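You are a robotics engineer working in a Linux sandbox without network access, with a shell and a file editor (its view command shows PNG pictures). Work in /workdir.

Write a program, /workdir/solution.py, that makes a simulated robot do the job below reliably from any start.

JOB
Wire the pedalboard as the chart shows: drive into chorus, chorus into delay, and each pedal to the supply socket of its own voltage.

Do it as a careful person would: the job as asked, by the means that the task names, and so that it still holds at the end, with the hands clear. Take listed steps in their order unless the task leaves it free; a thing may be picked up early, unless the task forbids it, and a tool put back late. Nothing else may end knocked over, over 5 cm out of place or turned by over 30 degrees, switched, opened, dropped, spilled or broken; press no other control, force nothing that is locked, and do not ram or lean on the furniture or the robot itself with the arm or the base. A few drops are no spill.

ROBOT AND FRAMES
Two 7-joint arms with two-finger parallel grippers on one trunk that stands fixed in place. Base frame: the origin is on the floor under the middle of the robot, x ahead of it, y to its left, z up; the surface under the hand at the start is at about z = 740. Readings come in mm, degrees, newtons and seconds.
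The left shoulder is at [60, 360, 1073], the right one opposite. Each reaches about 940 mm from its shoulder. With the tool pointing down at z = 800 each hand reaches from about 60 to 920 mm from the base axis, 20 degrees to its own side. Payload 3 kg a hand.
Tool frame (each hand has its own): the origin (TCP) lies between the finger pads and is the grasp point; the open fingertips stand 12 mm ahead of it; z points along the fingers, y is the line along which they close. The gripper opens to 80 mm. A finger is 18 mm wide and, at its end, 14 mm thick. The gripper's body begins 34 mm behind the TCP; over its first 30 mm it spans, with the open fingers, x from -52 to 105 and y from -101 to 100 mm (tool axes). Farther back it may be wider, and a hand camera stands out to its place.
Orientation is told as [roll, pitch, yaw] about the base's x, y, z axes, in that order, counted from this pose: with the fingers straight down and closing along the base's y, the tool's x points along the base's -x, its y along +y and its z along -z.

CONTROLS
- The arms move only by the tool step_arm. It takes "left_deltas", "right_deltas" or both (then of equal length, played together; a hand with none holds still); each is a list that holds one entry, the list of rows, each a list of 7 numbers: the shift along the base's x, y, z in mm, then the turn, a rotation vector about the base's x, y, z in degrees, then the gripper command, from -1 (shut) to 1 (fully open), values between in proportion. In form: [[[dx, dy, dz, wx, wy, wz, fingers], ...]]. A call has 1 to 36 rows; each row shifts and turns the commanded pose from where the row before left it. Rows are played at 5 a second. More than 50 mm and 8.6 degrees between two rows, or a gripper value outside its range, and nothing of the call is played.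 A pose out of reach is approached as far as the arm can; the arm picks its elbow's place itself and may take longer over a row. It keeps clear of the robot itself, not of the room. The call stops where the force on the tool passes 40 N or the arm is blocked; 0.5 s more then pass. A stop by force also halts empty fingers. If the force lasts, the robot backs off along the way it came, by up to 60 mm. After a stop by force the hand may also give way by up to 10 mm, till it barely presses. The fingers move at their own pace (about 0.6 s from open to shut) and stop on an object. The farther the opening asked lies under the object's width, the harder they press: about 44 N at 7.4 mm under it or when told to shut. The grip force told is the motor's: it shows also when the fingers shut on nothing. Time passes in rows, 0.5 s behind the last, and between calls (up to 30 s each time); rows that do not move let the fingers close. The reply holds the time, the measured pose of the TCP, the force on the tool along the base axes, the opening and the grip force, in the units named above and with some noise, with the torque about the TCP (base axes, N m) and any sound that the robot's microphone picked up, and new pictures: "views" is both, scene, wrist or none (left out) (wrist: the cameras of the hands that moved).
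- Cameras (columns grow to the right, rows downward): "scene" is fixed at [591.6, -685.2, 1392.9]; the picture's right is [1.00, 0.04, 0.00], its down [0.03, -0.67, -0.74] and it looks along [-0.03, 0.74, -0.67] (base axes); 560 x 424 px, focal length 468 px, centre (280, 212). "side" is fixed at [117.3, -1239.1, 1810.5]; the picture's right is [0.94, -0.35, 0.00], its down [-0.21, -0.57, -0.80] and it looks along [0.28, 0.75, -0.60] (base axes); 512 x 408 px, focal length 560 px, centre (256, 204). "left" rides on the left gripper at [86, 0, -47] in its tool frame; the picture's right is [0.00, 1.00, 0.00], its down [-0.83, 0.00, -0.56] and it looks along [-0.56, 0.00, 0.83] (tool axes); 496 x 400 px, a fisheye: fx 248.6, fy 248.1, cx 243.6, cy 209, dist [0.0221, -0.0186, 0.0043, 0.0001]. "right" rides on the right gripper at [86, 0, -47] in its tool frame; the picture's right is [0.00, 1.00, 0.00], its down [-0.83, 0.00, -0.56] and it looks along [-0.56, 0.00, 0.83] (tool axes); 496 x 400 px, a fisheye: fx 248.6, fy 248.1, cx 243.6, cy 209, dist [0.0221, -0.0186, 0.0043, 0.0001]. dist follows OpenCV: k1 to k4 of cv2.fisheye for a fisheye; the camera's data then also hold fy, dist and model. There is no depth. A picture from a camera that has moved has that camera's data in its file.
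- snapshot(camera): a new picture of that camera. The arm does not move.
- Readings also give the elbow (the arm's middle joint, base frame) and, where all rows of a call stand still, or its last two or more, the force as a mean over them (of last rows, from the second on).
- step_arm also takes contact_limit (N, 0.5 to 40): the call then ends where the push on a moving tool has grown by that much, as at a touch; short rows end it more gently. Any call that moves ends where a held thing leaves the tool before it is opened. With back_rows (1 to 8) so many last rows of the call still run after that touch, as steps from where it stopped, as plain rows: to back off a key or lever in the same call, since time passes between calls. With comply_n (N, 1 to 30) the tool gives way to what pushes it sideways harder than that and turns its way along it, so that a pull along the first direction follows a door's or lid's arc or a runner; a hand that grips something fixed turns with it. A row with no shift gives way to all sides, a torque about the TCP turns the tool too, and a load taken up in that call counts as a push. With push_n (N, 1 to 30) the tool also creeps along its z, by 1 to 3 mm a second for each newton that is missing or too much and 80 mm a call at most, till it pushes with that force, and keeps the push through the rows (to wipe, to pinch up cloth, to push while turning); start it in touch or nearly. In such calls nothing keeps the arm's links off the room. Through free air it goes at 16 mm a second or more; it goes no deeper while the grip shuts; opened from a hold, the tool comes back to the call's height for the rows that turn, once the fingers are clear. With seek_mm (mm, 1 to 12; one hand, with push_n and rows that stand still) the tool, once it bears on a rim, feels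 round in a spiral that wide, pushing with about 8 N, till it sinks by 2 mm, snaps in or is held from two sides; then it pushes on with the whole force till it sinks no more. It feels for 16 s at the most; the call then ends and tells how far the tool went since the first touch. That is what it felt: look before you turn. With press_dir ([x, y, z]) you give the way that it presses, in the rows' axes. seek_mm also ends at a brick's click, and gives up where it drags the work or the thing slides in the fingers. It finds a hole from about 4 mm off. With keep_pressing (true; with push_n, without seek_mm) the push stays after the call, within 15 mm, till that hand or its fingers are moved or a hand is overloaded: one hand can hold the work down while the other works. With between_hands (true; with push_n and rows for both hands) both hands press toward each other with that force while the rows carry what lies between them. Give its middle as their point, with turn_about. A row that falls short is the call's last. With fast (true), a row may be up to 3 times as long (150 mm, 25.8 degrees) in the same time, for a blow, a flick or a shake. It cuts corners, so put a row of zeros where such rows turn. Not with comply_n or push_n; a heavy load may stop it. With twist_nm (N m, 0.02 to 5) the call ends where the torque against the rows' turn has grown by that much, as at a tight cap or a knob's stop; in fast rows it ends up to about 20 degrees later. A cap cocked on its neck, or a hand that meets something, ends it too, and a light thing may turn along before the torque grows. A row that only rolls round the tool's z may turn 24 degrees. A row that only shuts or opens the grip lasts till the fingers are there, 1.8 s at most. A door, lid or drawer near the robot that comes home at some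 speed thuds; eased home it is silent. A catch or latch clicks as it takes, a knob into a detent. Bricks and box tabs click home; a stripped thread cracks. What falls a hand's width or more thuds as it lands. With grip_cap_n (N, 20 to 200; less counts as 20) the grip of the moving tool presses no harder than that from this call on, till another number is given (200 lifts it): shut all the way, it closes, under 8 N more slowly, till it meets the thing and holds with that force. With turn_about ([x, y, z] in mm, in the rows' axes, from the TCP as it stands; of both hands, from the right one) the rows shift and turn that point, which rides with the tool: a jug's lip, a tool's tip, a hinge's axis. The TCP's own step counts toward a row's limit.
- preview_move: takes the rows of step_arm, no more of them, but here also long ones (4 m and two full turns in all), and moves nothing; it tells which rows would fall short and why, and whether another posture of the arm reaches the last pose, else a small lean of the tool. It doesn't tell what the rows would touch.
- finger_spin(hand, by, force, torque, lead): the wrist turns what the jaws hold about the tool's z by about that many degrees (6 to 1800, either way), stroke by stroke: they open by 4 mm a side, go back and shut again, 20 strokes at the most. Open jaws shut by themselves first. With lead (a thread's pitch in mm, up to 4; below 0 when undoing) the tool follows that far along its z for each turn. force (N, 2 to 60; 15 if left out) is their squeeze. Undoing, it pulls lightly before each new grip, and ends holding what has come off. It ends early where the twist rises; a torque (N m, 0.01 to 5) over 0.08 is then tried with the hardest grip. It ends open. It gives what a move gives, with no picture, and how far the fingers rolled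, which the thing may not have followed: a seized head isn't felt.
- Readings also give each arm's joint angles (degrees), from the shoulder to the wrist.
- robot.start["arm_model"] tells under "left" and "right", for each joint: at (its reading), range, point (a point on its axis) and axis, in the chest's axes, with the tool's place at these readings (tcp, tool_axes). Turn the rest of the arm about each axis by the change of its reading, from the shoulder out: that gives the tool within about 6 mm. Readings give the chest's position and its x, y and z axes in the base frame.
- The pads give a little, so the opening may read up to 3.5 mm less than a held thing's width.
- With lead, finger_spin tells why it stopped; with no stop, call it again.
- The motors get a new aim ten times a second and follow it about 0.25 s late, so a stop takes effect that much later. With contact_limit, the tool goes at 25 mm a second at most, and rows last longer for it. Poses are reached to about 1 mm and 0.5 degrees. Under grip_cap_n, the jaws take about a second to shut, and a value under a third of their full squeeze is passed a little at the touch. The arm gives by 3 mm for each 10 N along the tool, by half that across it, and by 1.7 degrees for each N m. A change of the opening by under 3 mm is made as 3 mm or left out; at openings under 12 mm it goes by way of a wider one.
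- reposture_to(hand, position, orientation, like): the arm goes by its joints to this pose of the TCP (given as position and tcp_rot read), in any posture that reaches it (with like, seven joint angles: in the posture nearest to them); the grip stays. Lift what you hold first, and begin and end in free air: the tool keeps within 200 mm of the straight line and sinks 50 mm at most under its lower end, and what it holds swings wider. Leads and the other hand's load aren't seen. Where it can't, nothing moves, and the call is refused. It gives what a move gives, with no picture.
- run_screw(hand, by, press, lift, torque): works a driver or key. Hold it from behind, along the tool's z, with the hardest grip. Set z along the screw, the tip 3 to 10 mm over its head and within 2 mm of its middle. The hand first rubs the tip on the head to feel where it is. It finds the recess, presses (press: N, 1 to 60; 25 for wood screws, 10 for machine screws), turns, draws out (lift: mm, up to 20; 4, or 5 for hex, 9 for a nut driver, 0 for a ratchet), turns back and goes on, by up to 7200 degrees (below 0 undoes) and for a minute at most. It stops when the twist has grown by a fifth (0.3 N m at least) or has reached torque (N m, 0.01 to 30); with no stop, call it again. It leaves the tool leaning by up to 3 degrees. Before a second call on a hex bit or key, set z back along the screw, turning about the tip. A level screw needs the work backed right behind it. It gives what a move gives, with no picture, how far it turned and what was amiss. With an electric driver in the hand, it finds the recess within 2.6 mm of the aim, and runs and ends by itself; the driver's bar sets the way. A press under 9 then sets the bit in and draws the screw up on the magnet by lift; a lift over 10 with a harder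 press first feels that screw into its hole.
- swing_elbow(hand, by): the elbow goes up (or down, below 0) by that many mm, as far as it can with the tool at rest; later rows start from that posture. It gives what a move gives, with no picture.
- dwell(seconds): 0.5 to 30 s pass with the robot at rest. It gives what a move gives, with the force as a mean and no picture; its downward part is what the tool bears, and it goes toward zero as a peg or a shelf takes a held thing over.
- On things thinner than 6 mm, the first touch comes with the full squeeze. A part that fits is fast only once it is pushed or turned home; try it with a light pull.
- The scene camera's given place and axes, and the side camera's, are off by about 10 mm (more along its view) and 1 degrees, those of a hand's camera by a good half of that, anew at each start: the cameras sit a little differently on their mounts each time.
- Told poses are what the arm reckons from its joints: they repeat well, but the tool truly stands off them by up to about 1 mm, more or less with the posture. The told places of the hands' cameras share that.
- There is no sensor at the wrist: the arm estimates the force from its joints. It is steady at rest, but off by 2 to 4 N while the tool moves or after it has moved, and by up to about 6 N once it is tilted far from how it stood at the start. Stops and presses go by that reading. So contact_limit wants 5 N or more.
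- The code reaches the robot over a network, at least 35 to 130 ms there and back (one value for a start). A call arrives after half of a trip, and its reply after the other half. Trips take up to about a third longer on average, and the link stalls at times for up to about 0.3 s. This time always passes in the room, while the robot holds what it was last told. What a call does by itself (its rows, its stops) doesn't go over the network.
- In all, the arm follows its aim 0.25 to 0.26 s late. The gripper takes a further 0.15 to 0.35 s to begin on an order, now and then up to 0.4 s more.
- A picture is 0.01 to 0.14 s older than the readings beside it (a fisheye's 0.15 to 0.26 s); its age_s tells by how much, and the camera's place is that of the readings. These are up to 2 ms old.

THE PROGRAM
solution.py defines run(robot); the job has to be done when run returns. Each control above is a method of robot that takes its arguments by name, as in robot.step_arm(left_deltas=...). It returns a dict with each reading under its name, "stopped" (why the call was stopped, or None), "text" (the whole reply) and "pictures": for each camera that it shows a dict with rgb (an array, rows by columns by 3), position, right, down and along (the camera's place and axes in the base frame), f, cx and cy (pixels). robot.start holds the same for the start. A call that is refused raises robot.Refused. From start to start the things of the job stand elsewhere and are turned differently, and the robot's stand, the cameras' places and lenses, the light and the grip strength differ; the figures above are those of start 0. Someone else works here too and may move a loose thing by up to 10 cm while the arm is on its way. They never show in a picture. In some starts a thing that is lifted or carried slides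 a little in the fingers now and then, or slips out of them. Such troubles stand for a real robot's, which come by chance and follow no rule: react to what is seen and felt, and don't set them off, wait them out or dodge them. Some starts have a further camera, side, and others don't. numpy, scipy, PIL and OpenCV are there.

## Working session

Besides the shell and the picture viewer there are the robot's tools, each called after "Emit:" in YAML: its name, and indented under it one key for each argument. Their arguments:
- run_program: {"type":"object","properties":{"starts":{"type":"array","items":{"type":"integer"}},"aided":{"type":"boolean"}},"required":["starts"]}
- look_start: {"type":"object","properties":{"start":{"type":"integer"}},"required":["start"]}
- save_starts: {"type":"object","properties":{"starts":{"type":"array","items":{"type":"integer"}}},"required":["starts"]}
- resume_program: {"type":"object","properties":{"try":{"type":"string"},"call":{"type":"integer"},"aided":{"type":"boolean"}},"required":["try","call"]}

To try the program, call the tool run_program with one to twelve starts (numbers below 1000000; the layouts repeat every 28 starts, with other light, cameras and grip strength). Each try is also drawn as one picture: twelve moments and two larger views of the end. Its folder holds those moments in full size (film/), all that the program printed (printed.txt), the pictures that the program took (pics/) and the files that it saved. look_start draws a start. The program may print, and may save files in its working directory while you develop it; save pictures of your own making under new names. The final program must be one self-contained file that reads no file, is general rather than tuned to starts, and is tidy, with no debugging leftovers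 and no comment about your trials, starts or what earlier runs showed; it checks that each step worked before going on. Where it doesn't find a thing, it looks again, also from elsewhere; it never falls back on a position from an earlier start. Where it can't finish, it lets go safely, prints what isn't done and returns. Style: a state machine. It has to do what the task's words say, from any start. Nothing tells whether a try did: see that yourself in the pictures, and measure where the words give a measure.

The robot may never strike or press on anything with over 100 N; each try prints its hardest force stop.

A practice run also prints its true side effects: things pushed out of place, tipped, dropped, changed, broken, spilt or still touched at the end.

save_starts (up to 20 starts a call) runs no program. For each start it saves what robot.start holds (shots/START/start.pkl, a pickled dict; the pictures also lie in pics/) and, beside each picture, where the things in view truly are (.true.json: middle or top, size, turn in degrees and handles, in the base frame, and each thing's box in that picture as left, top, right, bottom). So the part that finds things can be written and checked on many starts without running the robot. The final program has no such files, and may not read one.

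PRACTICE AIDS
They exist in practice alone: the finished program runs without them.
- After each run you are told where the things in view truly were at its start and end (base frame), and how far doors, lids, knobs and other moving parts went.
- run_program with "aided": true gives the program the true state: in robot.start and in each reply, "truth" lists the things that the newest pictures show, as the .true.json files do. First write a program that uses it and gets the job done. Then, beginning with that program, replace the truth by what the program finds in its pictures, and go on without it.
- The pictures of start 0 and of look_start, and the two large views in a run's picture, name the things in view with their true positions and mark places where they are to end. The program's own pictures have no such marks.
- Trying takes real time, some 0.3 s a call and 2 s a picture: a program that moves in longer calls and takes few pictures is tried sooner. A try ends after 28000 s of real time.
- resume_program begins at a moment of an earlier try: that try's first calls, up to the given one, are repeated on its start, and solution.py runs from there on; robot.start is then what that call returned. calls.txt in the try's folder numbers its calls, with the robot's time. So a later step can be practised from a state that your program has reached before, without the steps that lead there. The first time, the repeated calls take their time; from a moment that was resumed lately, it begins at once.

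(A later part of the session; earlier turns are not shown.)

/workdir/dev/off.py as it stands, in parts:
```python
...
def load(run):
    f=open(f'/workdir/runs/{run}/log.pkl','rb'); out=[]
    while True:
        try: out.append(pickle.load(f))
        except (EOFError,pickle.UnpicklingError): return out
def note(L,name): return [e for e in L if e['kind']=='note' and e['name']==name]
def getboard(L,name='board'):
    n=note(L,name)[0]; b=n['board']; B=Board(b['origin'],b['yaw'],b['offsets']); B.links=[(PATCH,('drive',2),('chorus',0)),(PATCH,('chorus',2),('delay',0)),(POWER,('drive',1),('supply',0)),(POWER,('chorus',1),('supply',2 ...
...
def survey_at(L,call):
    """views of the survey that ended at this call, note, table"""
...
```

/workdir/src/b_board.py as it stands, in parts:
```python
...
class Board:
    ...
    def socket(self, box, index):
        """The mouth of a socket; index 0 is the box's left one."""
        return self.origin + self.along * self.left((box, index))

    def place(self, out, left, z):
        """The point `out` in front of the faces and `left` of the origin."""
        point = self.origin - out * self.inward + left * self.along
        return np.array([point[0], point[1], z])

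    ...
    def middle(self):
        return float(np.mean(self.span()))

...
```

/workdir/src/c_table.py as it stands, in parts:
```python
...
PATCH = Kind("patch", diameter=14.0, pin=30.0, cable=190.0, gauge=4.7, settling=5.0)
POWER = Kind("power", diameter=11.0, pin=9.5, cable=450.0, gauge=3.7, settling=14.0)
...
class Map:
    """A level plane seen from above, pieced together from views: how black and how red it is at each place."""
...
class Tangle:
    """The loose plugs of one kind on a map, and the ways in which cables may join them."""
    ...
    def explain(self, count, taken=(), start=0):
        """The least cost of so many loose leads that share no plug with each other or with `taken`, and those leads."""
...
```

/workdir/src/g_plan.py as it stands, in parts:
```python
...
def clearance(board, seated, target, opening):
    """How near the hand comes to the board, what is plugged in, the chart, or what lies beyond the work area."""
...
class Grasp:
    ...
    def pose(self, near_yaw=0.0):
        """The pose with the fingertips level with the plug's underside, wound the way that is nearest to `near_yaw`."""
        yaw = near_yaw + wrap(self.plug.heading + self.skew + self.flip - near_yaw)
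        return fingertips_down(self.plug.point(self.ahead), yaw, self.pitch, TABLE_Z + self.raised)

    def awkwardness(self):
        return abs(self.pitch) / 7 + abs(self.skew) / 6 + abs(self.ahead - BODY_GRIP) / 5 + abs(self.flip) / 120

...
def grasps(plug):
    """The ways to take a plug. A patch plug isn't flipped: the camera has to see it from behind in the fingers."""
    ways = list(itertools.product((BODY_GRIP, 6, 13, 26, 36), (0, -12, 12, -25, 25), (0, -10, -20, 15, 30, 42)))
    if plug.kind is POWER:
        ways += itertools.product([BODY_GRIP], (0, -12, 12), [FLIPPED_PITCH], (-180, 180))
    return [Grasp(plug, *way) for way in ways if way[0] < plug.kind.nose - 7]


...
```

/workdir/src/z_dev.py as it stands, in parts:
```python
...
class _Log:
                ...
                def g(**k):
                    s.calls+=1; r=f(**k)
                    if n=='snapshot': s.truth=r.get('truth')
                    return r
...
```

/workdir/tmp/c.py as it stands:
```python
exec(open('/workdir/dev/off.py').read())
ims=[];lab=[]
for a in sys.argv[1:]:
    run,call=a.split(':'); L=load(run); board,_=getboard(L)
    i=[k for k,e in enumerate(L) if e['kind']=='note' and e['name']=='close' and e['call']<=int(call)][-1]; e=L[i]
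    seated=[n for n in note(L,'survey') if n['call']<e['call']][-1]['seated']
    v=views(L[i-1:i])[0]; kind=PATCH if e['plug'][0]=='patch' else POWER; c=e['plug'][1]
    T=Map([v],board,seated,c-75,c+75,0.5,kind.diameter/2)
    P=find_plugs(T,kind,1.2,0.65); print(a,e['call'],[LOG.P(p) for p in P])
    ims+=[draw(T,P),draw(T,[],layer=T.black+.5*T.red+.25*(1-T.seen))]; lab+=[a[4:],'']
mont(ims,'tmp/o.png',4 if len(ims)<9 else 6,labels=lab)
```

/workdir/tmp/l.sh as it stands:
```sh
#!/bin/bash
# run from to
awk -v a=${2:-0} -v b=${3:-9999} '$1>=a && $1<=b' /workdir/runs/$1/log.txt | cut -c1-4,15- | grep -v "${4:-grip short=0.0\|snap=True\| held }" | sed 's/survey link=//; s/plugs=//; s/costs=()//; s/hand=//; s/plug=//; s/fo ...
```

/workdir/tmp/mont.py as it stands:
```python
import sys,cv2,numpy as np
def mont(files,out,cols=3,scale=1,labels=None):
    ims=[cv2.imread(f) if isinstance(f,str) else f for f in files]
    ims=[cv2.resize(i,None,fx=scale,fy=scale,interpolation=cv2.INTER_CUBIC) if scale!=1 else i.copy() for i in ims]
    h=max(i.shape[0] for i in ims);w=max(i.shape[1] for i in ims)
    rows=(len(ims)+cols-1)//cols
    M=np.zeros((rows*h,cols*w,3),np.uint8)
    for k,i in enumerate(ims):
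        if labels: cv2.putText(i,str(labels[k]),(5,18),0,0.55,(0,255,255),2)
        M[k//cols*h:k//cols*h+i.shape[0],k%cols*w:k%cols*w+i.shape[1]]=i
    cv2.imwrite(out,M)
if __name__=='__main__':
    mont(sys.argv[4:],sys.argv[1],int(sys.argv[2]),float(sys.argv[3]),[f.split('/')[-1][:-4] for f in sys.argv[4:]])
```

Emit:
run_program:
  starts: [1025,1029,1016,1032,1033,1034,1035]
  aided: true

```text
start 1025: the program ran to its end; ended at 690 s after 329 calls; force stops 0; side effects: none; picture: runs/035_start1025/film.png
truly, at the start (base frame, mm): patch lead middle [688.0, 224.0, 743.0]; patch plug middle [707.0, 348.0, 747.0], turned 171.0 degrees; patch plug middle [671.0, 99.0, 747.0], turned -8.0 degrees; patch lead middle [690.0, -125.0, 743.0]; patch plug middle [695.0, 1.0, 747.0], turned 178.0 degrees; patch plug middle [686.0, -251.0, 747.0], turned -2.0 degrees; power lead middle [531.0, 10.0, 742.0]; power plug middle [511.0, 255.0, 745.0], turned -175.0 degrees; power plug middle [552.0, -235.0, 745.0], turned -175.0 degrees; power lead middle [632.0, 143.0, 742.0]; power plug middle [667.0, 386.0, 745.0], turned 172.0 degrees; power plug middle [597.0, -101.0, 745.0], turned 1.0 degrees; power lead middle [663.0, 22.0, 743.0]; power plug middle [703.0, 264.0, 746.0], turned -70.0 degrees; power plug middle [653.0, -223.0, 745.0], turned -179.0 degrees; thumb wheel middle [566.0, -406.0, 758.0], turned -90.0 degrees
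truly, at the end (base frame, mm): patch lead middle [653.0, 72.0, 764.0]; patch plug middle [727.0, 101.0, 776.0], turned 90.0 degrees; patch plug middle [727.0, 45.0, 776.0], turned 93.0 degrees; patch lead middle [653.0, 192.0, 765.0]; patch plug middle [727.0, 219.0, 776.0], turned 91.0 degrees; patch plug middle [727.0, 163.0, 776.0], turned 86.0 degrees; power lead middle [609.0, -4.0, 754.0]; power plug middle [717.0, 132.0, 776.0], turned -93.0 degrees; power plug middle [717.0, -151.0, 776.0], turned -87.0 degrees; power lead middle [625.0, 81.0, 754.0]; power plug middle [717.0, 250.0, 776.0], turned -90.0 degrees; power plug middle [717.0, -89.0, 776.0], turned -84.0 degrees; power lead middle [592.0, -53.0, 755.0]; power plug middle [717.0, 14.0, 776.0], turned -92.0 degrees; power plug middle [717.0, -120.0, 776.0], turned 85.0 degrees; thumb wheel middle [566.0, -406.0, 758.0], turned -90.0 degrees
CARRY: the arm fell short
The pedalboard is wired.

start 1029: the program ran to its end; ended at 654 s after 307 calls; force stops 0; side effects: none; picture: runs/035_start1029/film.png
truly, at the start (base frame, mm): patch lead middle [633.0, 175.0, 745.0]; patch plug middle [603.0, 298.0, 747.0], turned 15.0 degrees; patch plug middle [648.0, 50.0, 747.0], turned -173.0 degrees; patch lead middle [636.0, -256.0, 743.0]; patch plug middle [632.0, -130.0, 747.0], turned -178.0 degrees; patch plug middle [643.0, -382.0, 747.0], turned 3.0 degrees; power lead middle [567.0, -150.0, 742.0]; power plug middle [605.0, 92.0, 745.0], turned 170.0 degrees; power plug middle [524.0, -392.0, 745.0], turned 169.0 degrees; power lead middle [500.0, -51.0, 742.0]; power plug middle [491.0, 189.0, 745.0], turned -169.0 degrees; power plug middle [408.0, -258.0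, 745.0], turned -51.0 degrees; power lead middle [667.0, -11.0, 742.0]; power plug middle [689.0, 234.0, 746.0], turned 14.0 degrees; power plug middle [654.0, -256.0, 745.0], turned -179.0 degrees; switch ring middle [564.0, -506.0, 757.0], turned -90.0 degrees
truly, at the end (base frame, mm): patch lead middle [602.0, -30.0, 768.0]; patch plug middle [677.0, 1.0, 776.0], turned -90.0 degrees; patch plug middle [677.0, -55.0, 776.0], turned -90.0 degrees; patch lead middle [603.0, 96.0, 766.0]; patch plug middle [677.0, 119.0, 776.0], turned 93.0 degrees; patch plug middle [677.0, 63.0, 776.0], turned 88.0 degrees; power lead middle [575.0, -14.0, 754.0]; power plug middle [667.0, 150.0, 776.0], turned -117.0 degrees; power plug middle [667.0, -189.0, 776.0], turned 78.0 degrees; power lead middle [560.0, -102.0, 753.0]; power plug middle [667.0, -251.0, 776.0], turned -93.0 degrees; power plug middle [667.0, 32.0, 776.0], turned 89.0 degrees; power lead middle [544.0, -163.0, 756.0]; power plug middle [667.0, -220.0, 776.0], turned -92.0 degrees; power plug middle [667.0, -86.0, 777.0], turned -75.0 degrees; thumb wheel middle [516.0, -506.0, 758.0], turned -90.0 degrees
INSERT: the power plug didn't go home
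The pedalboard is wired.

start 1016: the program ran to its end; ended at 620 s after 308 calls; force stops 0; side effects: none; picture: runs/035_start1016/film.png
truly, at the start (base frame, mm): patch lead middle [681.0, 227.0, 743.0]; patch plug middle [708.0, 350.0, 747.0], turned 168.0 degrees; patch plug middle [656.0, 104.0, 747.0], turned -16.0 degrees; patch lead middle [690.0, -79.0, 744.0]; patch plug middle [712.0, 45.0, 747.0], turned 176.0 degrees; patch plug middle [674.0, -203.0, 747.0], turned -8.0 degrees; power lead middle [554.0, 25.0, 742.0]; power plug middle [561.0, 271.0, 745.0], turned 178.0 degrees; power plug middle [547.0, -221.0, 745.0], turned 178.0 degrees; power lead middle [672.0, 124.0, 742.0]; power plug middle [631.0, 367.0, 745.0], turned -171.0 degrees; power plug middle [713.0, -118.0, 745.0], turned -174.0 degrees; power lead middle [606.0, 93.0, 742.0]; power plug middle [587.0, 338.0, 745.0], turned -176.0 degrees; power plug middle [625.0, -152.0, 745.0], turned -176.0 degrees; thumb wheel middle [566.0, -456.0, 758.0], turned -90.0 degrees
truly, at the end (base frame, mm): patch lead middle [653.0, 141.0, 766.0]; patch plug middle [727.0, 169.0, 776.0], turned 95.0 degrees; patch plug middle [727.0, 113.0, 776.0], turned -86.0 degrees; patch lead middle [653.0, 22.0, 767.0]; patch plug middle [727.0, 51.0, 776.0], turned 90.0 degrees; patch plug middle [727.0, -5.0, 776.0], turned 90.0 degrees; power lead middle [609.0, -55.0, 753.0]; power plug middle [717.0, 82.0, 776.0], turned -91.0 degrees; power plug middle [717.0, -201.0, 776.0], turned -85.0 degrees; power lead middle [624.0, 33.0, 754.0]; power plug middle [717.0, 200.0, 776.0], turned 106.0 degrees; power plug middle [717.0, -139.0, 776.0], turned -79.0 degrees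; power lead middle [591.0, -98.0, 755.0]; power plug middle [717.0, -36.0, 776.0], turned -101.0 degrees; power plug middle [717.0, -170.0, 776.0], turned 86.0 degrees; thumb wheel middle [566.0, -456.0, 758.0], turned -90.0 degrees
APPROACH: something lies against the plug
APPROACH: something lies against the plug
The pedalboard is wired.

start 1032: the program ran to its end; ended at 998 s after 595 calls; force stops 0; side effects: none; picture: runs/035_start1032/film.png
truly, at the start (base frame, mm): patch lead middle [656.0, 145.0, 745.0]; patch plug middle [642.0, 270.0, 747.0], turned 3.0 degrees; patch plug middle [660.0, 19.0, 747.0], turned -178.0 degrees; patch lead middle [626.0, -111.0, 743.0]; patch plug middle [609.0, 14.0, 747.0], turned -172.0 degrees; patch plug middle [645.0, -236.0, 747.0], turned 8.0 degrees; power lead middle [471.0, -37.0, 742.0]; power plug middle [481.0, 209.0, 745.0], turned 177.0 degrees; power plug middle [460.0, -282.0, 745.0], turned 177.0 degrees; power lead middle [665.0, -93.0, 742.0]; power plug middle [613.0, 147.0, 745.0], turned -160.0 degrees; power plug middle [678.0, -337.0, 745.0], turned -179.0 degrees; power lead middle [663.0, 123.0, 745.0]; power plug middle [675.0, 362.0, 746.0], turned 3.0 degrees; power plug middle [554.0, -67.0, 746.0], turned 134.0 degrees; thumb wheel middle [516.0, -456.0, 758.0], turned -90.0 degrees
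truly, at the end (base frame, mm): patch lead middle [602.0, 137.0, 771.0]; patch plug middle [677.0, 169.0, 776.0], turned -90.0 degrees; patch plug middle [677.0, 113.0, 776.0], turned -90.0 degrees; patch lead middle [602.0, 28.0, 767.0]; patch plug middle [677.0, -5.0, 776.0], turned -92.0 degrees; patch plug middle [677.0, 51.0, 776.0], turned 89.0 degrees; power lead middle [574.0, 33.0, 754.0]; power plug middle [667.0, -139.0, 776.0], turned 138.0 degrees; power plug middle [666.0, 200.0, 776.0], turned 86.0 degrees; power lead middle [664.0, -92.0, 742.0]; power plug middle [613.0, 147.0, 746.0], turned -163.0 degrees; power plug middle [679.0, -337.0, 745.0], turned -179.0 degrees; power lead middle [555.0, -57.0, 758.0]; power plug middle [666.0, -200.0, 776.0], turned -79.0 degrees; power plug middle [665.0, 81.0, 776.0], turned 95.0 degrees; thumb wheel middle [516.0, -456.0, 758.0], turned -90.0 degrees
APPROACH: the plug lies too near the board for this grasp
APPROACH: the plug lies too near the board for this grasp
APPROACH: the plug lies too near the board for this grasp
SURVEY: no power lead is to be had
SURVEY: no power lead is to be had
SURVEY: no power lead is to be had
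SURVEY: no power lead is to be had
SURVEY: no power lead is to be had
SURVEY: no power lead is to be had
SURVEY: no power lead is to be had
SURVEY: no power lead is to be had
SURVEY: no power lead is to be had
SURVEY: no power lead is to be had
SURVEY: no power lead is to be had
SURVEY: no power lead is to be had
Not done: delay to supply.

start 1033: the program ran to its end; ended at 603 s after 287 calls; force stops 0; side effects: none; picture: runs/035_start1033/film.png
truly, at the start (base frame, mm): patch lead middle [690.0, 351.0, 743.0]; patch plug middle [720.0, 473.0, 747.0], turned 167.0 degrees; patch plug middle [662.0, 228.0, 747.0], turned -13.0 degrees; patch lead middle [709.0, -68.0, 743.0]; patch plug middle [695.0, 56.0, 747.0], turned -178.0 degrees; patch plug middle [742.0, -189.0, 747.0], turned 17.0 degrees; power lead middle [558.0, 117.0, 742.0]; power plug middle [554.0, 363.0, 745.0], turned -179.0 degrees; power plug middle [561.0, -129.0, 745.0], turned -179.0 degrees; power lead middle [713.0, 137.0, 743.0]; power plug middle [712.0, 382.0, 745.0], turned -179.0 degrees; power plug middle [690.0, -105.0, 746.0], turned -30.0 degrees; power lead middle [613.0, 108.0, 742.0]; power plug middle [613.0, 354.0, 745.0], turned 180.0 degrees; power plug middle [614.0, -137.0, 745.0], turned 180.0 degrees; switch ring middle [614.0, -356.0, 757.0], turned -90.0 degrees
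truly, at the end (base frame, mm): patch lead middle [653.0, 241.0, 766.0]; patch plug middle [727.0, 269.0, 776.0], turned 92.0 degrees; patch plug middle [727.0, 213.0, 776.0], turned 86.0 degrees; patch lead middle [653.0, 124.0, 766.0]; patch plug middle [727.0, 95.0, 776.0], turned -92.0 degrees; patch plug middle [727.0, 151.0, 776.0], turned -88.0 degrees; power lead middle [609.0, 44.0, 753.0]; power plug middle [717.0, -101.0, 776.0], turned 93.0 degrees; power plug middle [717.0, 182.0, 776.0], turned 90.0 degrees; power lead middle [592.0, -2.0, 756.0]; power plug middle [717.0, -70.0, 776.0], turned -95.0 degrees; power plug middle [717.0, 64.0, 776.0], turned 83.0 degrees; power lead middle [624.0, 134.0, 754.0]; power plug middle [717.0, -39.0, 776.0], turned 90.0 degrees; power plug middle [717.0, 300.0, 776.0], turned -53.0 degrees; thumb wheel middle [566.0, -356.0, 758.0], turned -90.0 degrees
The pedalboard is wired.

start 1034: the program ran to its end; ended at 542 s after 250 calls; force stops 0; side effects: none; picture: runs/035_start1034/film.png
truly, at the start (base frame, mm): patch lead middle [660.0, 249.0, 743.0]; patch plug middle [707.0, 366.0, 747.0], turned 158.0 degrees; patch plug middle [615.0, 132.0, 747.0], turned -21.0 degrees; patch lead middle [624.0, -158.0, 743.0]; patch plug middle [623.0, -32.0, 747.0], turned -179.0 degrees; patch plug middle [627.0, -284.0, 747.0], turned 1.0 degrees; power lead middle [482.0, -43.0, 742.0]; power plug middle [501.0, 202.0, 745.0], turned 175.0 degrees; power plug middle [463.0, -288.0, 745.0], turned 175.0 degrees; power lead middle [534.0, 3.0, 742.0]; power plug middle [557.0, 248.0, 745.0], turned 175.0 degrees; power plug middle [512.0, -241.0, 745.0], turned 175.0 degrees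; power lead middle [586.0, -13.0, 742.0]; power plug middle [588.0, 232.0, 745.0], turned 179.0 degrees; power plug middle [584.0, -259.0, 745.0], turned 179.0 degrees; switch ring middle [564.0, -456.0, 757.0], turned -90.0 degrees
truly, at the end (base frame, mm): patch lead middle [603.0, 141.0, 766.0]; patch plug middle [677.0, 169.0, 776.0], turned 90.0 degrees; patch plug middle [677.0, 113.0, 776.0], turned 87.0 degrees; patch lead middle [603.0, 29.0, 767.0]; patch plug middle [677.0, 51.0, 776.0], turned 93.0 degrees; patch plug middle [677.0, -5.0, 776.0], turned 89.0 degrees; power lead middle [559.0, -55.0, 754.0]; power plug middle [667.0, -201.0, 776.0], turned 93.0 degrees; power plug middle [667.0, 82.0, 776.0], turned 91.0 degrees; power lead middle [574.0, 34.0, 754.0]; power plug middle [667.0, -139.0, 776.0], turned 90.0 degrees; power plug middle [667.0, 200.0, 776.0], turned 83.0 degrees; power lead middle [542.0, -103.0, 755.0]; power plug middle [667.0, -36.0, 776.0], turned -94.0 degrees; power plug middle [667.0, -170.0, 776.0], turned -89.0 degrees; thumb wheel middle [516.0, -456.0, 758.0], turned -90.0 degrees
The pedalboard is wired.

start 1035: the program ran to its end; ended at 518 s after 248 calls; force stops 0; side effects: none; picture: runs/035_start1035/film.png
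truly, at the start (base frame, mm): patch lead middle [665.0, 216.0, 743.0]; patch plug middle [667.0, 342.0, 747.0], turned 179.0 degrees; patch plug middle [665.0, 90.0, 747.0], turned -1.0 degrees; patch lead middle [714.0, -132.0, 743.0]; patch plug middle [705.0, -6.0, 747.0], turned 5.0 degrees; patch plug middle [717.0, -258.0, 747.0], turned -179.0 degrees; power lead middle [551.0, 185.0, 742.0]; power plug middle [577.0, 430.0, 745.0], turned 174.0 degrees; power plug middle [524.0, -59.0, 745.0], turned 174.0 degrees; power lead middle [610.0, -33.0, 742.0]; power plug middle [593.0, 212.0, 745.0], turned -176.0 degrees; power plug middle [628.0, -278.0, 745.0], turned -176.0 degrees; power lead middle [719.0, 151.0, 742.0]; power plug middle [719.0, 397.0, 745.0], turned 180.0 degrees; power plug middle [719.0, -94.0, 745.0], turned 180.0 degrees; thumb wheel middle [566.0, -406.0, 758.0], turned -90.0 degrees
truly, at the end (base frame, mm): patch lead middle [652.0, 191.0, 766.0]; patch plug middle [727.0, 219.0, 776.0], turned 91.0 degrees; patch plug middle [727.0, 163.0, 776.0], turned -57.0 degrees; patch lead middle [653.0, 73.0, 766.0]; patch plug middle [727.0, 45.0, 776.0], turned -91.0 degrees; patch plug middle [727.0, 101.0, 776.0], turned -90.0 degrees; power lead middle [624.0, 85.0, 755.0]; power plug middle [717.0, 250.0, 776.0], turned -95.0 degrees; power plug middle [717.0, -89.0, 776.0], turned -88.0 degrees; power lead middle [610.0, -2.0, 753.0]; power plug middle [717.0, 132.0, 776.0], turned 99.0 degrees; power plug middle [717.0, -151.0, 776.0], turned 93.0 degrees; power lead middle [592.0, -57.0, 754.0]; power plug middle [717.0, -120.0, 776.0], turned 124.0 degrees; power plug middle [717.0, 14.0, 776.0], turned 89.0 degrees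; thumb wheel middle [566.0, -406.0, 758.0], turned -90.0 degrees
The pedalboard is wired.
```

```bash
cd /workdir && tmp/l.sh 035_start1032 0 400 | cut -c1-170; cat tmp/m.py | head -40
```

```text
 38 patch n=4 (610,3@97:0.96 644,-224@-81:0.95 643,259@95:0.98 660,28@-92:0.86) exp=None
 40 PLAN left 643,259@95:0.98 g=(36 -12 0 0) yaw=83.5 to=[532.9 348.3 752. 0. 0. 83.5] cost=32.4
 42 close (642,261@93:0.99)
 60 PLAN RAKE left a=[630.3 -47.7 755.4 0. -20. 0. ] b=[518.8 -75.5 755.4 0. -20. 0. ] cost=0
 60 patch n=4 (644,-224@-80:0.96 610,2@97:0.95) exp=[532.9 348.3]
 63 rake short=0 w=0
 71 patch n=4 (522,315@102:0.99 616,104@-50:0.99 507,-19@96:1.00 621,-212@-40:0.97) exp=[532.9 348.3]
 73 PLAN left 522,315@102:0.99 g=(-4 0 0 0) yaw=101.9 to=(drive 2) cost=4.4
 75 close (522,317@101:0.96)
 93 patch n=3 (439,133@-166:1.00) costs=(-36.6 21 43.9) exp=[433. 129.4]
 95 PLAN left 439,133@-166:1.00 g=(-4 0 0 0) yaw=-166 to=(chorus 0) cost=3.6
 97 close (440,134@-166:0.96)
114 patch n=2 (507,-19@96:1.00 621,-212@-41:0.96) exp=None
116 PLAN right 507,-19@96:1.00 g=(-4 0 0 0) yaw=95.7 to=(delay 0) cost=1.7
118 close (508,-20@95:0.96)
136 patch n=1 (453,73@153:0.99) costs=(-12.2 45) exp=[446.8 75. ]
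138 PLAN right 453,73@153:0.99 g=(-4 12 0 0) yaw=164.8 to=(chorus 2) cost=13.1
140 close (453,73@153:0.96)
148 seek off=[-6.7 -0.6 -1.8 -0.7 1.1 -0.5] snap=False w=12.8
159 power n=9 (480,209@86:0.99 459,-281@-92:0.88 697,326@79:0.96 477,-97@-103:0.91 678,-335@-86:0.98 613,147@110:0.93) exp=None
161 PLAN right 480,209@86:0.99 g=(-4 0 0 0) yaw=86.3 to=(supply 0) cost=3.5
163 close (480,208@86:0.99)
181 repost right a=(15.6 1.9 -12.5 131.4 1.6 64.8 2.3) b=(15.6 1.9 -12.5 131.4 1.6 64.8 2.3)
181 power n=10 (302,168@129:0.87) costs=(-18.4 25.1 30.5) exp=[320. 171.2]
183 PLAN left 302,168@129:0.87 g=(-4 12 10 -180) yaw=-38.6 to=(drive 1) cost=18.4
185 close (303,168@132:0.94)
200 power n=7 (476,-102@-114:0.97 701,325@77:0.96 612,147@109:0.99 678,-335@-87:0.96) exp=None
202 PLAN left 476,-102@-114:0.97 g=(-4 0 0 0) yaw=-114.3 to=(chorus 1) cost=5.1
204 close (476,-102@-115:1.00)
221 power n=6 (337,-202@-104:0.90) costs=(-7.4 29.8 37.9) exp=[ 320.1 -226.1]
223 PLAN right 337,-202@-104:0.90 g=(-4 0 10 180) yaw=76.1 to=(supply 2) cost=8.9
225 close (337,-204@-104:0.96)
241 power n=4 (612,147@109:0.99 678,-335@-87:0.97) exp=None
243 PLAN right 678,-335@-87:0.97 g=(-4 12 0 0) yaw=-74.7 to=(supply 1) cost=8.2
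245 close (678,-336@-90:0.96)
245 !! the plug lies too near the board for this grasp
252 power n=4 (612,148@108:1.00 678,-336@-88:0.99) exp=None
254 PLAN right 678,-336@-88:0.99 g=(-4 12 0 0) yaw=-75.7 to=(supply 1) cost=28.2
256 close (678,-336@-90:0.96)
256 !! the plug lies too near the board for this grasp
263 power n=4 (612,147@109:0.99 678,-335@-87:0.98) exp=None
265 PLAN right 678,-335@-87:0.98 g=(-4 12 0 0) yaw=-75.4 to=(supply 1) cost=45.3
267 close (678,-335@-90:0.95)
267 !! the plug lies too near the board for this grasp
274 power n=4 (612,147@109:1.00 678,-335@-88:0.98) exp=None
280 power n=5 (612,147@109:1.00 678,-335@-88:0.98) exp=None
286 power n=5 (678,-335@-86:0.98 612,151@108:0.96) exp=None
288 PLAN RAKE right a=[ 661.3 -311.6 755.4 0. -20. 0. ] b=[ 518.8 -276. 755.4 0. -20. 0. ] cost=33.4
291 rake short=0 w=0
300 power n=4 (612,148@109:1.00 678,-336@-88:0.99) exp=None
306 power n=5 (612,148@109:1.00) exp=None
312 power n=5 (612,151@109:0.96) exp=None
314 PLAN RAKE left a=[547.5 2.8 755.4 0. -20. 0. ] b=[467.5 -17.2 755.4 0. -20. 0. ] cost=8.2
318 rake short=3 w=0
327 power n=3 (612,148@109:0.99 678,-336@-88:0.97) exp=None
334 repost right a=(21.3 14.7 12.3 116.1 11.2 71.1 27.9) b=(21.3 14.7 12.3 116.1 11.2 71.1 27.9)
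334 power n=4 (612,148@109:0.99 678,-336@-88:0.97) exp=None
340 power n=6 (612,151@108:0.97) exp=None
342 PLAN RAKE left a=[529.6 -15.4 755.4 0. -20. 0. ] b=[449.6 -35.4 755.4 0. -20. 0. ] cost=9.7
345 rake short=0 w=0
353 power n=2 (613,148@109:1.00 678,-336@-88:0.98) exp=None
360 repost right a=(21.5 14.6 12 116.4 11.4 70.7 28.2) b=(21.5 14.6 12 116.4 11.3 70.7 28.2)
360 power n=2 (613,148@109:1.00) exp=None
366 power n=4 (612,150@110:0.97) exp=None
366 !! no power lead is to be had
372 power n=3 (613,147@109:0.99 678,-335@-86:0.97) exp=None
379 repost right a=(20.5 14.7 13.1 116.2 11 70.9 28.2) b=(20.5 14.7 13.1 116.2 11 70.9 28.2)
379 power n=3 (613,147@109:0.99) exp=None
385 power n=5 (612,150@109:0.98) exp=None
385 !! no power lead is to be had
391 power n=3 (612,147@109:1.00 678,-335@-88:0.98) exp=None
398 repost right a=(19.9 14.7 13.7 116.2 10.9 71 28.5) b=(19.9 14.7 13.7 116.2 10.9 71 28.5)
398 power n=3 (612,147@109:1.00) exp=None
exec(open('/workdir/dev/off.py').read())
ims=[];lab=[]
for a in sys.argv[1:]:
    if ':' in a: run,a=a.split(':'); L=load(run)
    call=[n['call'] for n in note(L,'survey') if n['call']<=int(a)][-1]
    board,V,n=survey_at(L,call)
    kind=PATCH if n['link'][0]=='patch' else POWER
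    corners = np.array([board.place(out, board.middle() + left, 0)[:2] for out in (-60, 480) for left in (-425, 425)])
    T=Map(V,board,n['seated'],corners.min(0),corners.max(0),1.0,5.0)
    P=[p for p in find_plugs(T,kind) if p.score>0.75]
    ims.append(cv2.resize(draw(T,P),None,fx=.7,fy=.7,interpolation=cv2.INTER_AREA)); lab.append(run[4:]+':'+str(call))
mont(ims,'tmp/o.png',min(3,len(ims)),labels=lab)
```

```bash
cd /workdir && python3 tmp/m.py 035_start1032:38 71 159 241 300 372; cat dev/off.py | head -60
```

```text
import pickle,sys,glob,os
sys.path.insert(0,'/workdir/tmp')
from mont import mont
exec(''.join(open(f).read() for f in sorted(glob.glob('/workdir/src/[a-z]_*.py'))))
def load(run):
    f=open(f'/workdir/runs/{run}/log.pkl','rb'); out=[]
    while True:
        try: out.append(pickle.load(f))
        except (EOFError,pickle.UnpicklingError): return out
def note(L,name): return [e for e in L if e['kind']=='note' and e['name']==name]
def getboard(L,name='board'):
    n=note(L,name)[0]; b=n['board']; B=Board(b['origin'],b['yaw'],b['offsets']); B.links=[(PATCH,('drive',2),('chorus',0)),(PATCH,('chorus',2),('delay',0)),(POWER,('drive',1),('supply',0)),(POWER,('chorus',1),('supply',2)),(POWER,('delay',1),('supply',1))]; return B, n.get('mounts')
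def views(L,tags=None,mounts=None):
    out=[]
    for e in L:
        if e['kind']=='look' and (tags is None or any(e['tag'].startswith(t) for t in tags)):
            v=View(e['hand'],e['picture'],e['mount'] if mounts is None else mounts[e['hand']],e['pose'],e['width']); v.e=e; out.append(v)
    return out

def draw(table,plugs,scale=1,layer=None):
    im=table.rgb[...,::-1].copy() if layer is None else cv2.cvtColor((np.clip(layer,0,1)*255).astype(np.uint8),cv2.COLOR_GRAY2BGR)
    if scale!=1: im=cv2.resize(im,None,fx=scale,fy=scale)
    im=np.ascontiguousarray(im[::-1,::-1]); H,W=im.shape[:2]
    px=lambda p:np.round(np.array([W-1,H-1])-((np.asarray(p)[...,:2]-table.low)/table.step*scale)[...,::-1]).astype(np.int32)
    cols=[(255,0,0),(0,200,0),(0,200,255),(255,0,255),(255,255,0),(0,128,255)]
    for k,p in enumerate(plugs):
        c=cols[k%6]; k_=p.kind
        cv2.polylines(im,[px(placed(np.array([[-13.5,-1],[13.5,-1],[k_.nose,0],[13.5,1],[-13.5,1]])*[1,k_.diameter/2+1],p.centre,p.heading))],True,c,1)
        cv2.putText(im,'%d:%.2f'%(k,p.score),tuple(map(int,px(p.centre)+[-20,-12])),0,0.4,c,1)
        if getattr(p,'cable',None) is not None: cv2.polylines(im,[px(p.cable)],False,c,1)
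    return im

np.set_printoptions(suppress=True,precision=1,linewidth=200)

def survey_at(L,call):
    """views of the survey that ended at this call, note, table"""
    board,mounts=getboard(L)
    i=[k for k,e in enumerate(L) if e['kind']=='note' and e['name']=='survey' and e['call']==call][0]
    n=L[i]; j=i
    while L[j-1]['tag']=='survey' and not (L[j-1]['kind']=='note' and L[j-1]['name']=='survey'): j-=1
    V=views(L[j:i])
    return board,V,n
```

View /workdir/tmp/o.png

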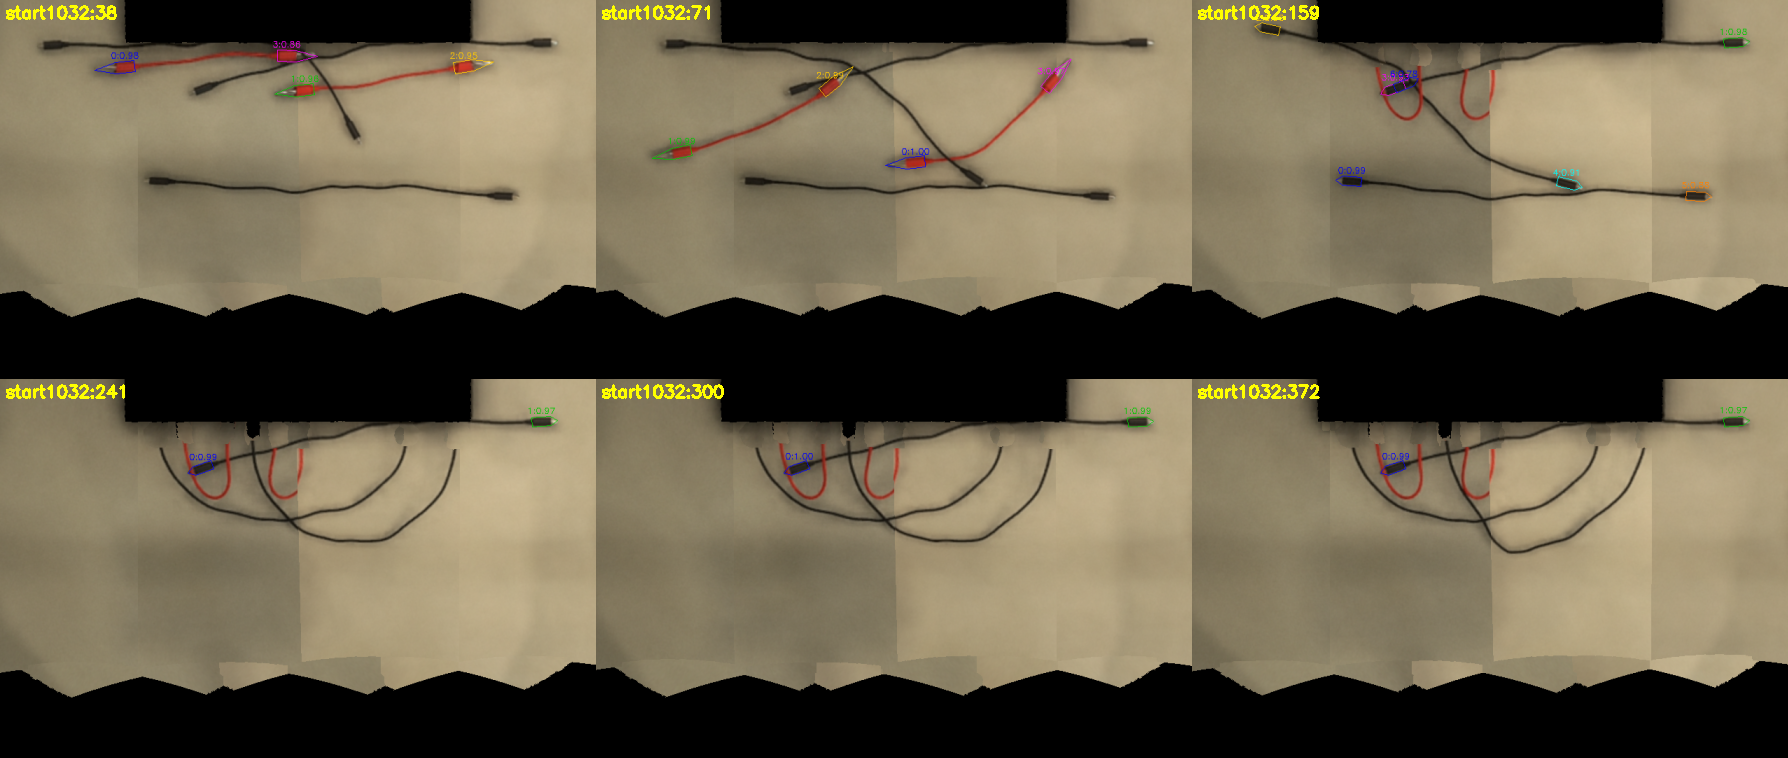

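```bash
cd /workdir && grep -n "TROUBLE" runs/035_start1025/log.txt runs/035_start1029/log.txt | cut -c1-150; tmp/l.sh 035_start1025 35 75;  tmp/l.sh 035_start1025 200 260; echo; tmp/l.sh 035_start1029 200 285 xxxx; python3 - <<'E'
import json,glob
for s in (24,17,21):
    t=json.load(open(glob.glob(f'shots/{s}/pics/*scene*.true.json')[0]))
    t=t if isinstance(t,list) else t.get('things',t)
    print(s,[[round(v) for v in (x.get('middle_mm') or x.get('top_mm') or [v for k,v in x.items() if 'middle' in k][0])] for x in t if 'plug' in x.get('name','')])
E
```

```text
runs/035_start1025/log.txt:52:217  435  898 TROUBLE what=the arm fell short
runs/035_start1029/log.txt:61:253  540 1092 TROUBLE what=the power plug didn't go home
 37 patch n=4 (696,-8@87:0.97 688,-240@-92:0.96 672,107@-97:0.95 707,336@81:0.92) exp=None
 39 PLAN right 688,-240@-92:0.96 g=(-4 0 0 0) yaw=-91.8 to=[ 520.4 -274.7 752. 0. 0. -91.8] cost=24.7
 41 close (687,-240@-93:0.93)
 57 patch n=4 (514,-287@-102:0.99 628,-93@39:0.99 672,107@-98:0.94 707,337@81:0.94) exp=[ 520.4 -274.7]
 59 preview t=left hand would fall short: row 1 (row 1: the arm would meet the other arm; short by 6 mm and 1 degrees; a
 60 PLAN left 628,-93@39:0.99 g=(-4 -12 0 0) yaw=27 to=(drive 2) cost=7.1
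 62 close (628,-92@39:0.94)
208 repost left a=(24.8 24.8 -32.6 103.8 11.2 73.2 -12.2) b=(-3.3 21.3 -1.1 103.9 -1 72.4 -3.9)
208 power n=15 (655,-199@-80:0.99 648,267@59:0.98 552,-234@-85:0.94 511,256@88:0.90) exp=None
210 PLAN left 552,-234@-85:0.94 g=(-4 0 -10 0) yaw=-85.4 to=(chorus 1) cost=4.1
212 close (552,-234@-87:0.84)
217 STOP tag=carry why=the arm fell short
217 !! the arm fell short
228 power n=16 (655,-199@-80:0.99 648,267@60:0.97 502,-204@21:0.95) exp=[ 496.2 -199. ]
230 PLAN right 502,-204@21:0.95 g=(-4 0 0 0) yaw=20.9 to=(supply 2) cost=2.4
232 close (502,-203@21:0.95)
249 power n=14 (383,142@114:0.84) costs=(-13.2 11.9 22.9) exp=[371. 157.6]
251 PLAN left 383,142@114:0.84 g=(-4 -12 10 -180) yaw=-78.2 to=(chorus 1) cost=17.7
253 close (383,144@113:0.85)

201 seek off=[ 2. 1.7 -0.3 -0.1 0.7 -0.2] snap=True w=9.5
210 power n=4 (655,-256@-86:0.96 688,231@82:0.90) exp=None
212 PLAN left 688,231@82:0.90 g=(13 0 30 0) yaw=81.7 to=[529.4 293.9 754.9 0. 30. 81.7] cost=30.8
214 close (688,233@82:0.90)
217 grip short=0 crowded=False dz=0.9
230 power n=4 (649,-176@-73:0.98 530,281@74:0.93) exp=[529.4 293.9]
232 PLAN right 530,281@74:0.93 g=(-4 0 -10 0) yaw=74.2 to=(supply 1) cost=4.8
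234 close (532,287@73:1.00)
237 grip short=0 crowded=False dz=0.5
243 seek off=[-0.4 1.6 -4.8 -0.4 3. -0.5] snap=False w=9.5
246 push off=[ 2.2 1. 1.2 0. 19.3 0.1] snap=False w=9.5
249 seek off=[-1.7 1.5 0.7 0.7 2. -1.3] snap=False w=9.5
252 push off=[-0.3 1.1 0.1 -0.2 0.8 -0. ] snap=False w=9.5
253 !! the power plug didn't go home
266 power n=6 (528,-261@-1:0.82 331,53@96:0.80) exp=[ 524.6 -259. ]
268 PLAN right 528,-261@-1:0.82 g=(-4 12 0 0) yaw=10.9 to=(supply 1) cost=12.6
270 close (529,-260@-1:0.95)
273 grip short=0 crowded=False dz=0.4
279 seek off=[ 2.3 1.2 -0.5 0. 1.5 0.2] snap=True w=9.5Traceback (most recent call last):
  File "<stdin>", line 5, in <module>
IndexError: list index out of range
```

```bash
cd /workdir && python3 - <<'E'
exec(open('/workdir/dev/off.py').read())
import json
t=json.load(open(glob.glob(f'shots/24/pics/*scene*.true.json')[0]))
print(str(t)[:300])
L=load('035_start1025')
for e in L:
    if e['kind']=='move' and 215<=e['call']<=218:
        r=e['reading']; print(e['call'],e['paths'],r['left_position'],r['left_tcp_rot'],r['left_joint angles'],r['stopped'],r['left_contact_force'])
        if e['call']==217: print(r['text'][:500])
L=load('035_start1029')
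for e in L:
    if e['kind']=='move' and 234<=e['call']<=253:
        r=e['reading']; print(e['call'],r['right_position'],r['right_tcp_rot'],r['right_contact_force'],r['right_width'],(r['stopped'] or '')[:100], [np.round(x.get('middle',x.get('position',0))) for x in r.get('truth',[]) if 0])
        if e['call'] in(243,249): print(r['text'][:300])
b,_=getboard(L); print(b.socket('supply',1))
E
python3 tmp/c.py 035_start1029:234
```

```text
{'time_s': 0.0, 'things': [{'name': 'patch lead', 'centre': [656.0, 145.0, 745.0], 'corners': [[644.0, 240.0, 747.0], [659.0, 50.0, 747.0], [659.0, 50.0, 747.0], [644.0, 240.0, 747.0]], 'top_z': 747.0, 'box': [217, 204, 285, 232]}, {'name': 'patch plug', 'centre': [642.0, 270.0, 747.0], 'size': [14.
215 {'left': [array([ 551.7, -229.5,  754.4,    0. ,  -10. ,  -87.1])]} [551.4, -229.4, 754.4] [0.2, -10.1, -87.0] [34.0, 64.0, 21.2, 72.0, -19.1, 39.7, -30.5] None [-0.5, 1.0, 0.3]
216 {'left': []} [551.4, -229.5, 754.4] [0.2, -10.1, -87.0] [34.0, 64.0, 21.2, 72.0, -19.1, 39.7, -30.5] None [-0.6, 1.0, 0.3]
217 {'left': [array([ 551.4, -229.5,  822. ,    0.2,  -10.1,  -87. ]), array([ 431. , -137.1, 1260. ,    0. ,  -10. ,   34.1])]} [461.4, -159.6, 1149.3] [-0.3, -10.1, 3.9] [46.1, 14.2, 9.7, 90.2, -11.6, 70.7, 62.6] None [0.2, 0.4, 0.0]
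time_s: 434.8
left_position: [461.4, -159.6, 1149.3]
left_tcp_rot: [-0.3, -10.1, 3.9]
left_contact_force: [0.2, 0.4, 0.0]
left_wrist_torque: [-0.06, 0.15, -0.08]
left_width: 9.6
left_finger_force: 30.8
left_joint angles: [46.1, 14.2, 9.7, 90.2, -11.6, 70.7, 62.6]
left_elbow: [157.9, 237.8, 1358.9]
left hand out of reach, approached as far as the arm can: row 15 (row 15: the arm would meet the other arm; short by 29.0 mm and 8.0 degrees)
right_position: [510.6, -385.0, 1079.9]
right_tcp_rot: [-0.
218 {'left': [array([ 496.2, -199. ,  822. ,    0. ,  -10. ,    3.9])]} [496.3, -199.9, 821.8] [-0.2, -10.1, 3.8] [48.4, 44.4, 5.5, 92.1, -19.3, 39.3, 70.6] None [0.7, 1.0, 1.3]
235 [530.7, 282.8, 835.2] [-0.4, -10.1, 72.7] [-0.2, 0.8, 0.2] 21.7  []
236 [530.4, 283.5, 767.9] [-0.1, -9.8, 72.6] [-0.7, 0.8, 0.7] 21.7  []
237 [530.2, 282.4, 754.9] [0.3, -10.1, 72.5] [1.1, 0.1, 0.3] 21.7  []
238 [530.2, 282.4, 754.8] [0.3, -10.1, 72.5] [1.1, 0.1, 0.2] 9.7  []
239 [378.3, 47.9, 1259.9] [-0.2, -9.9, -34.2] [-0.6, -0.6, 0.0] 9.5  []
241 [641.8, -220.2, 822.4] [0.1, -9.9, -0.3] [0.1, -0.2, 2.1] 9.5  []
242 [645.1, -220.0, 786.2] [0.1, -9.9, 0.2] [-0.3, 0.5, 0.7] 9.5  []
243 [659.9, -218.1, 781.5] [-0.4, -7.0, -0.4] [-1.9, -0.8, 0.5] 9.5 stopped in row 4 (right hand): it sank and bears again, or is held from two sides; the commanded pos []
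time_s: 515.6
left_position: [509.8, 416.7, 1079.9]
left_tcp_rot: [0.2, 0.1, 0.1]
left_contact_force: [-1.0, 0.5, -0.3]
left_mean force: [-0.58, 0.47, -0.21]
left_wrist_torque: [-0.07, -0.07, 0.1]
left_width: 79.9
left_finger_force: 0.1
left_joint angles: [-1.2, -16.6, -5.6, 135.2, -2.1, 61.3, -5.5]
244 [659.8, -218.5, 787.4] [0.1, 8.6, 0.2] [-2.2, 1.7, 2.8] 9.5  []
245 [662.5, -218.7, 787.5] [0.0, 9.3, 0.2] [-22.9, -0.3, 8.9] 9.5  []
246 [662.5, -218.7, 787.5] [0.0, 9.3, 0.2] [-22.8, -0.2, 8.8] 9.5  []
247 [645.0, -219.9, 820.4] [0.1, 8.6, 0.2] [-0.3, -0.6, -1.6] 9.5  []
248 [648.1, -220.0, 787.8] [0.0, 8.0, 0.2] [0.3, 0.6, 0.6] 9.5  []
249 [661.8, -218.2, 788.0] [0.7, 10.4, -1.2] [-0.9, 0.4, 0.4] 9.5 stopped in row 4 (right hand): it sank and bears again, or is held from two sides; the commanded pos []
time_s: 532.8
left_position: [509.7, 416.7, 1079.9]
left_tcp_rot: [0.2, 0.1, 0.1]
left_contact_force: [-0.5, 0.4, 0.2]
left_mean force: [-0.38, 0.3, -0.05]
left_wrist_torque: [0.03, -0.03, 0.15]
left_width: 79.9
left_finger_force: 0.0
left_joint angles: [-1.2, -16.5, -5.6, 135.2, -2.0, 61.3, -5.5]
l
250 [661.3, -218.6, 787.4] [-0.1, 8.5, 0.1] [-2.2, 1.7, 1.8] 9.5  []
251 [663.2, -218.6, 787.4] [-0.2, 9.2, 0.1] [-2.6, 0.5, 2.2] 9.5 stopped in row 5 (right hand): the force on the tool changed by as much as was asked; the commanded  []
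252 [663.2, -218.6, 787.4] [-0.2, 9.2, 0.1] [-3.2, 0.4, 3.0] 9.5  []
253 [641.7, -218.3, 820.7] [-0.2, 9.4, 0.1] [-0.6, 0.9, -0.4] 9.5  []
[ 678.5 -219.6  777. ]
035_start1029:234 234 ['533,290@73:1.00']
```

View /workdir/tmp/o.png

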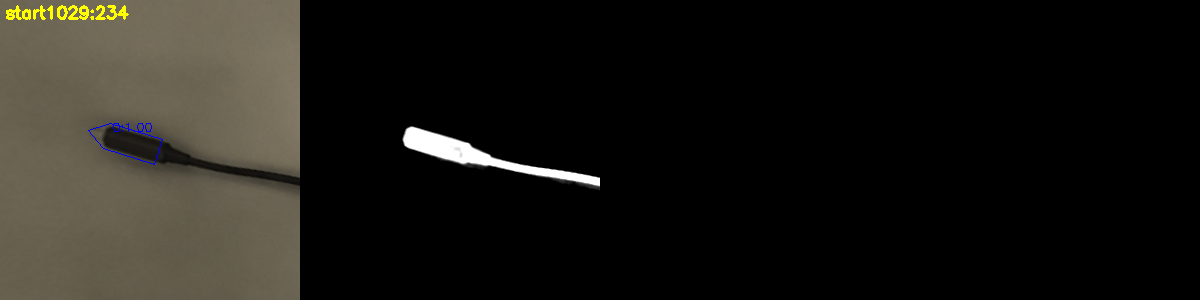

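```bash
cd /workdir && cat > tmp/h.py <<'E'
exec(open('/workdir/dev/off.py').read())
from multiprocessing import Pool
def work(a):
    run,call=a
    L=load(run); N=note(L,'survey')
    out=[]
    for n in [n for n in N if not n['seated']][-1:] if call is None else [n for n in N if n['call']==call]:
        board,V,n=survey_at(L,n['call'])
        corners = np.array([board.place(o, board.middle() + left, 0)[:2] for o in (-125, 430) for left in (-425, 425)])
        T=Map(V,board,n['seated'],corners.min(0),corners.max(0),1.0,5.0)
        S={s for l in board.links for s in l[1:]}
        for lead in Tangle(T,PATCH).explain(2)[1]+Tangle(T,POWER).explain(3)[1]:
            f=lambda G:max([clearance(board,S,g.pose(),g.opening) for g in G]+[0])
            G=[g for p in lead.plugs for g in grasps(p) if g.awkwardness()<11]
            a,b,c=f(G),f([g for g in G if not g.flip]),f([g for g in G if not g.flip and g.direct])
            if min(a,b)<20 or c<6: out.append('%s %s any %.0f noflip %.0f direct %.0f'%(lead.plugs[0].kind.name,[tuple(np.round(p.centre).astype(int).tolist()) for p in lead.plugs],a,b,c))
    return '%s L%d %s'%(run,int(run.split('start')[1])%28,' | '.join(out))
R=[(os.path.basename(d),None) for p in sys.argv[1:] for d in sorted(glob.glob(f'/workdir/runs/{p}*')) if os.path.exists(d+'/log.pkl')]
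with Pool(6) as p:
    for s in p.imap(work,R):
        if len(s.split())>2: print(s)
E
nproc; python3 tmp/h.py 029 030 035
```

```text
2
029_start23 L23 power [(647, -222), (586, 259)] any 52 noflip 52 direct 5
029_start25 L25 patch [(695, 47), (739, -179)] any 33 noflip 33 direct 0 | power [(711, 379), (688, -105)] any 20 noflip 20 direct 0
029_start27 L27 patch [(719, -248), (709, -16)] any 36 noflip 36 direct 6
029_start49 L21 power [(655, -258), (691, 232)] any 18 noflip 18 direct 0
030_start112 L0 patch [(686, 316), (672, 84)] any 53 noflip 53 direct 0 | power [(650, -215), (651, 272)] any 17 noflip 17 direct 0
030_start114 L2 patch [(712, -23), (751, 206)] any 37 noflip 37 direct 0
030_start115 L3 patch [(592, 198), (683, 407)] any 40 noflip 40 direct 0 | power [(592, -183), (625, 255)] any 46 noflip 46 direct 3
030_start117 L5 patch [(781, 286), (769, 54)] any 67 noflip 67 direct 1 | power [(704, 133), (796, -345)] any 35 noflip 35 direct 0
030_start122 L10 patch [(638, -222), (659, 6)] any 20 noflip 20 direct 0
030_start126 L14 patch [(623, 44), (727, -159)] any 10 noflip 10 direct 3
030_start128 L16 power [(686, -281)] any 37 noflip 37 direct 0
035_start1025 L17 patch [(672, 107), (707, 337)] any 34 noflip 34 direct 0
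035_start1029 L21 power [(654, -255), (688, 231)] any 19 noflip 19 direct 0
035_start1033 L25 patch [(697, 47), (742, -178)] any 33 noflip 33 direct 0 | power [(692, -103), (713, 381)] any 21 noflip 21 direct 0
035_start1035 L27 patch [(718, -248), (708, -16)] any 36 noflip 36 direct 5
```

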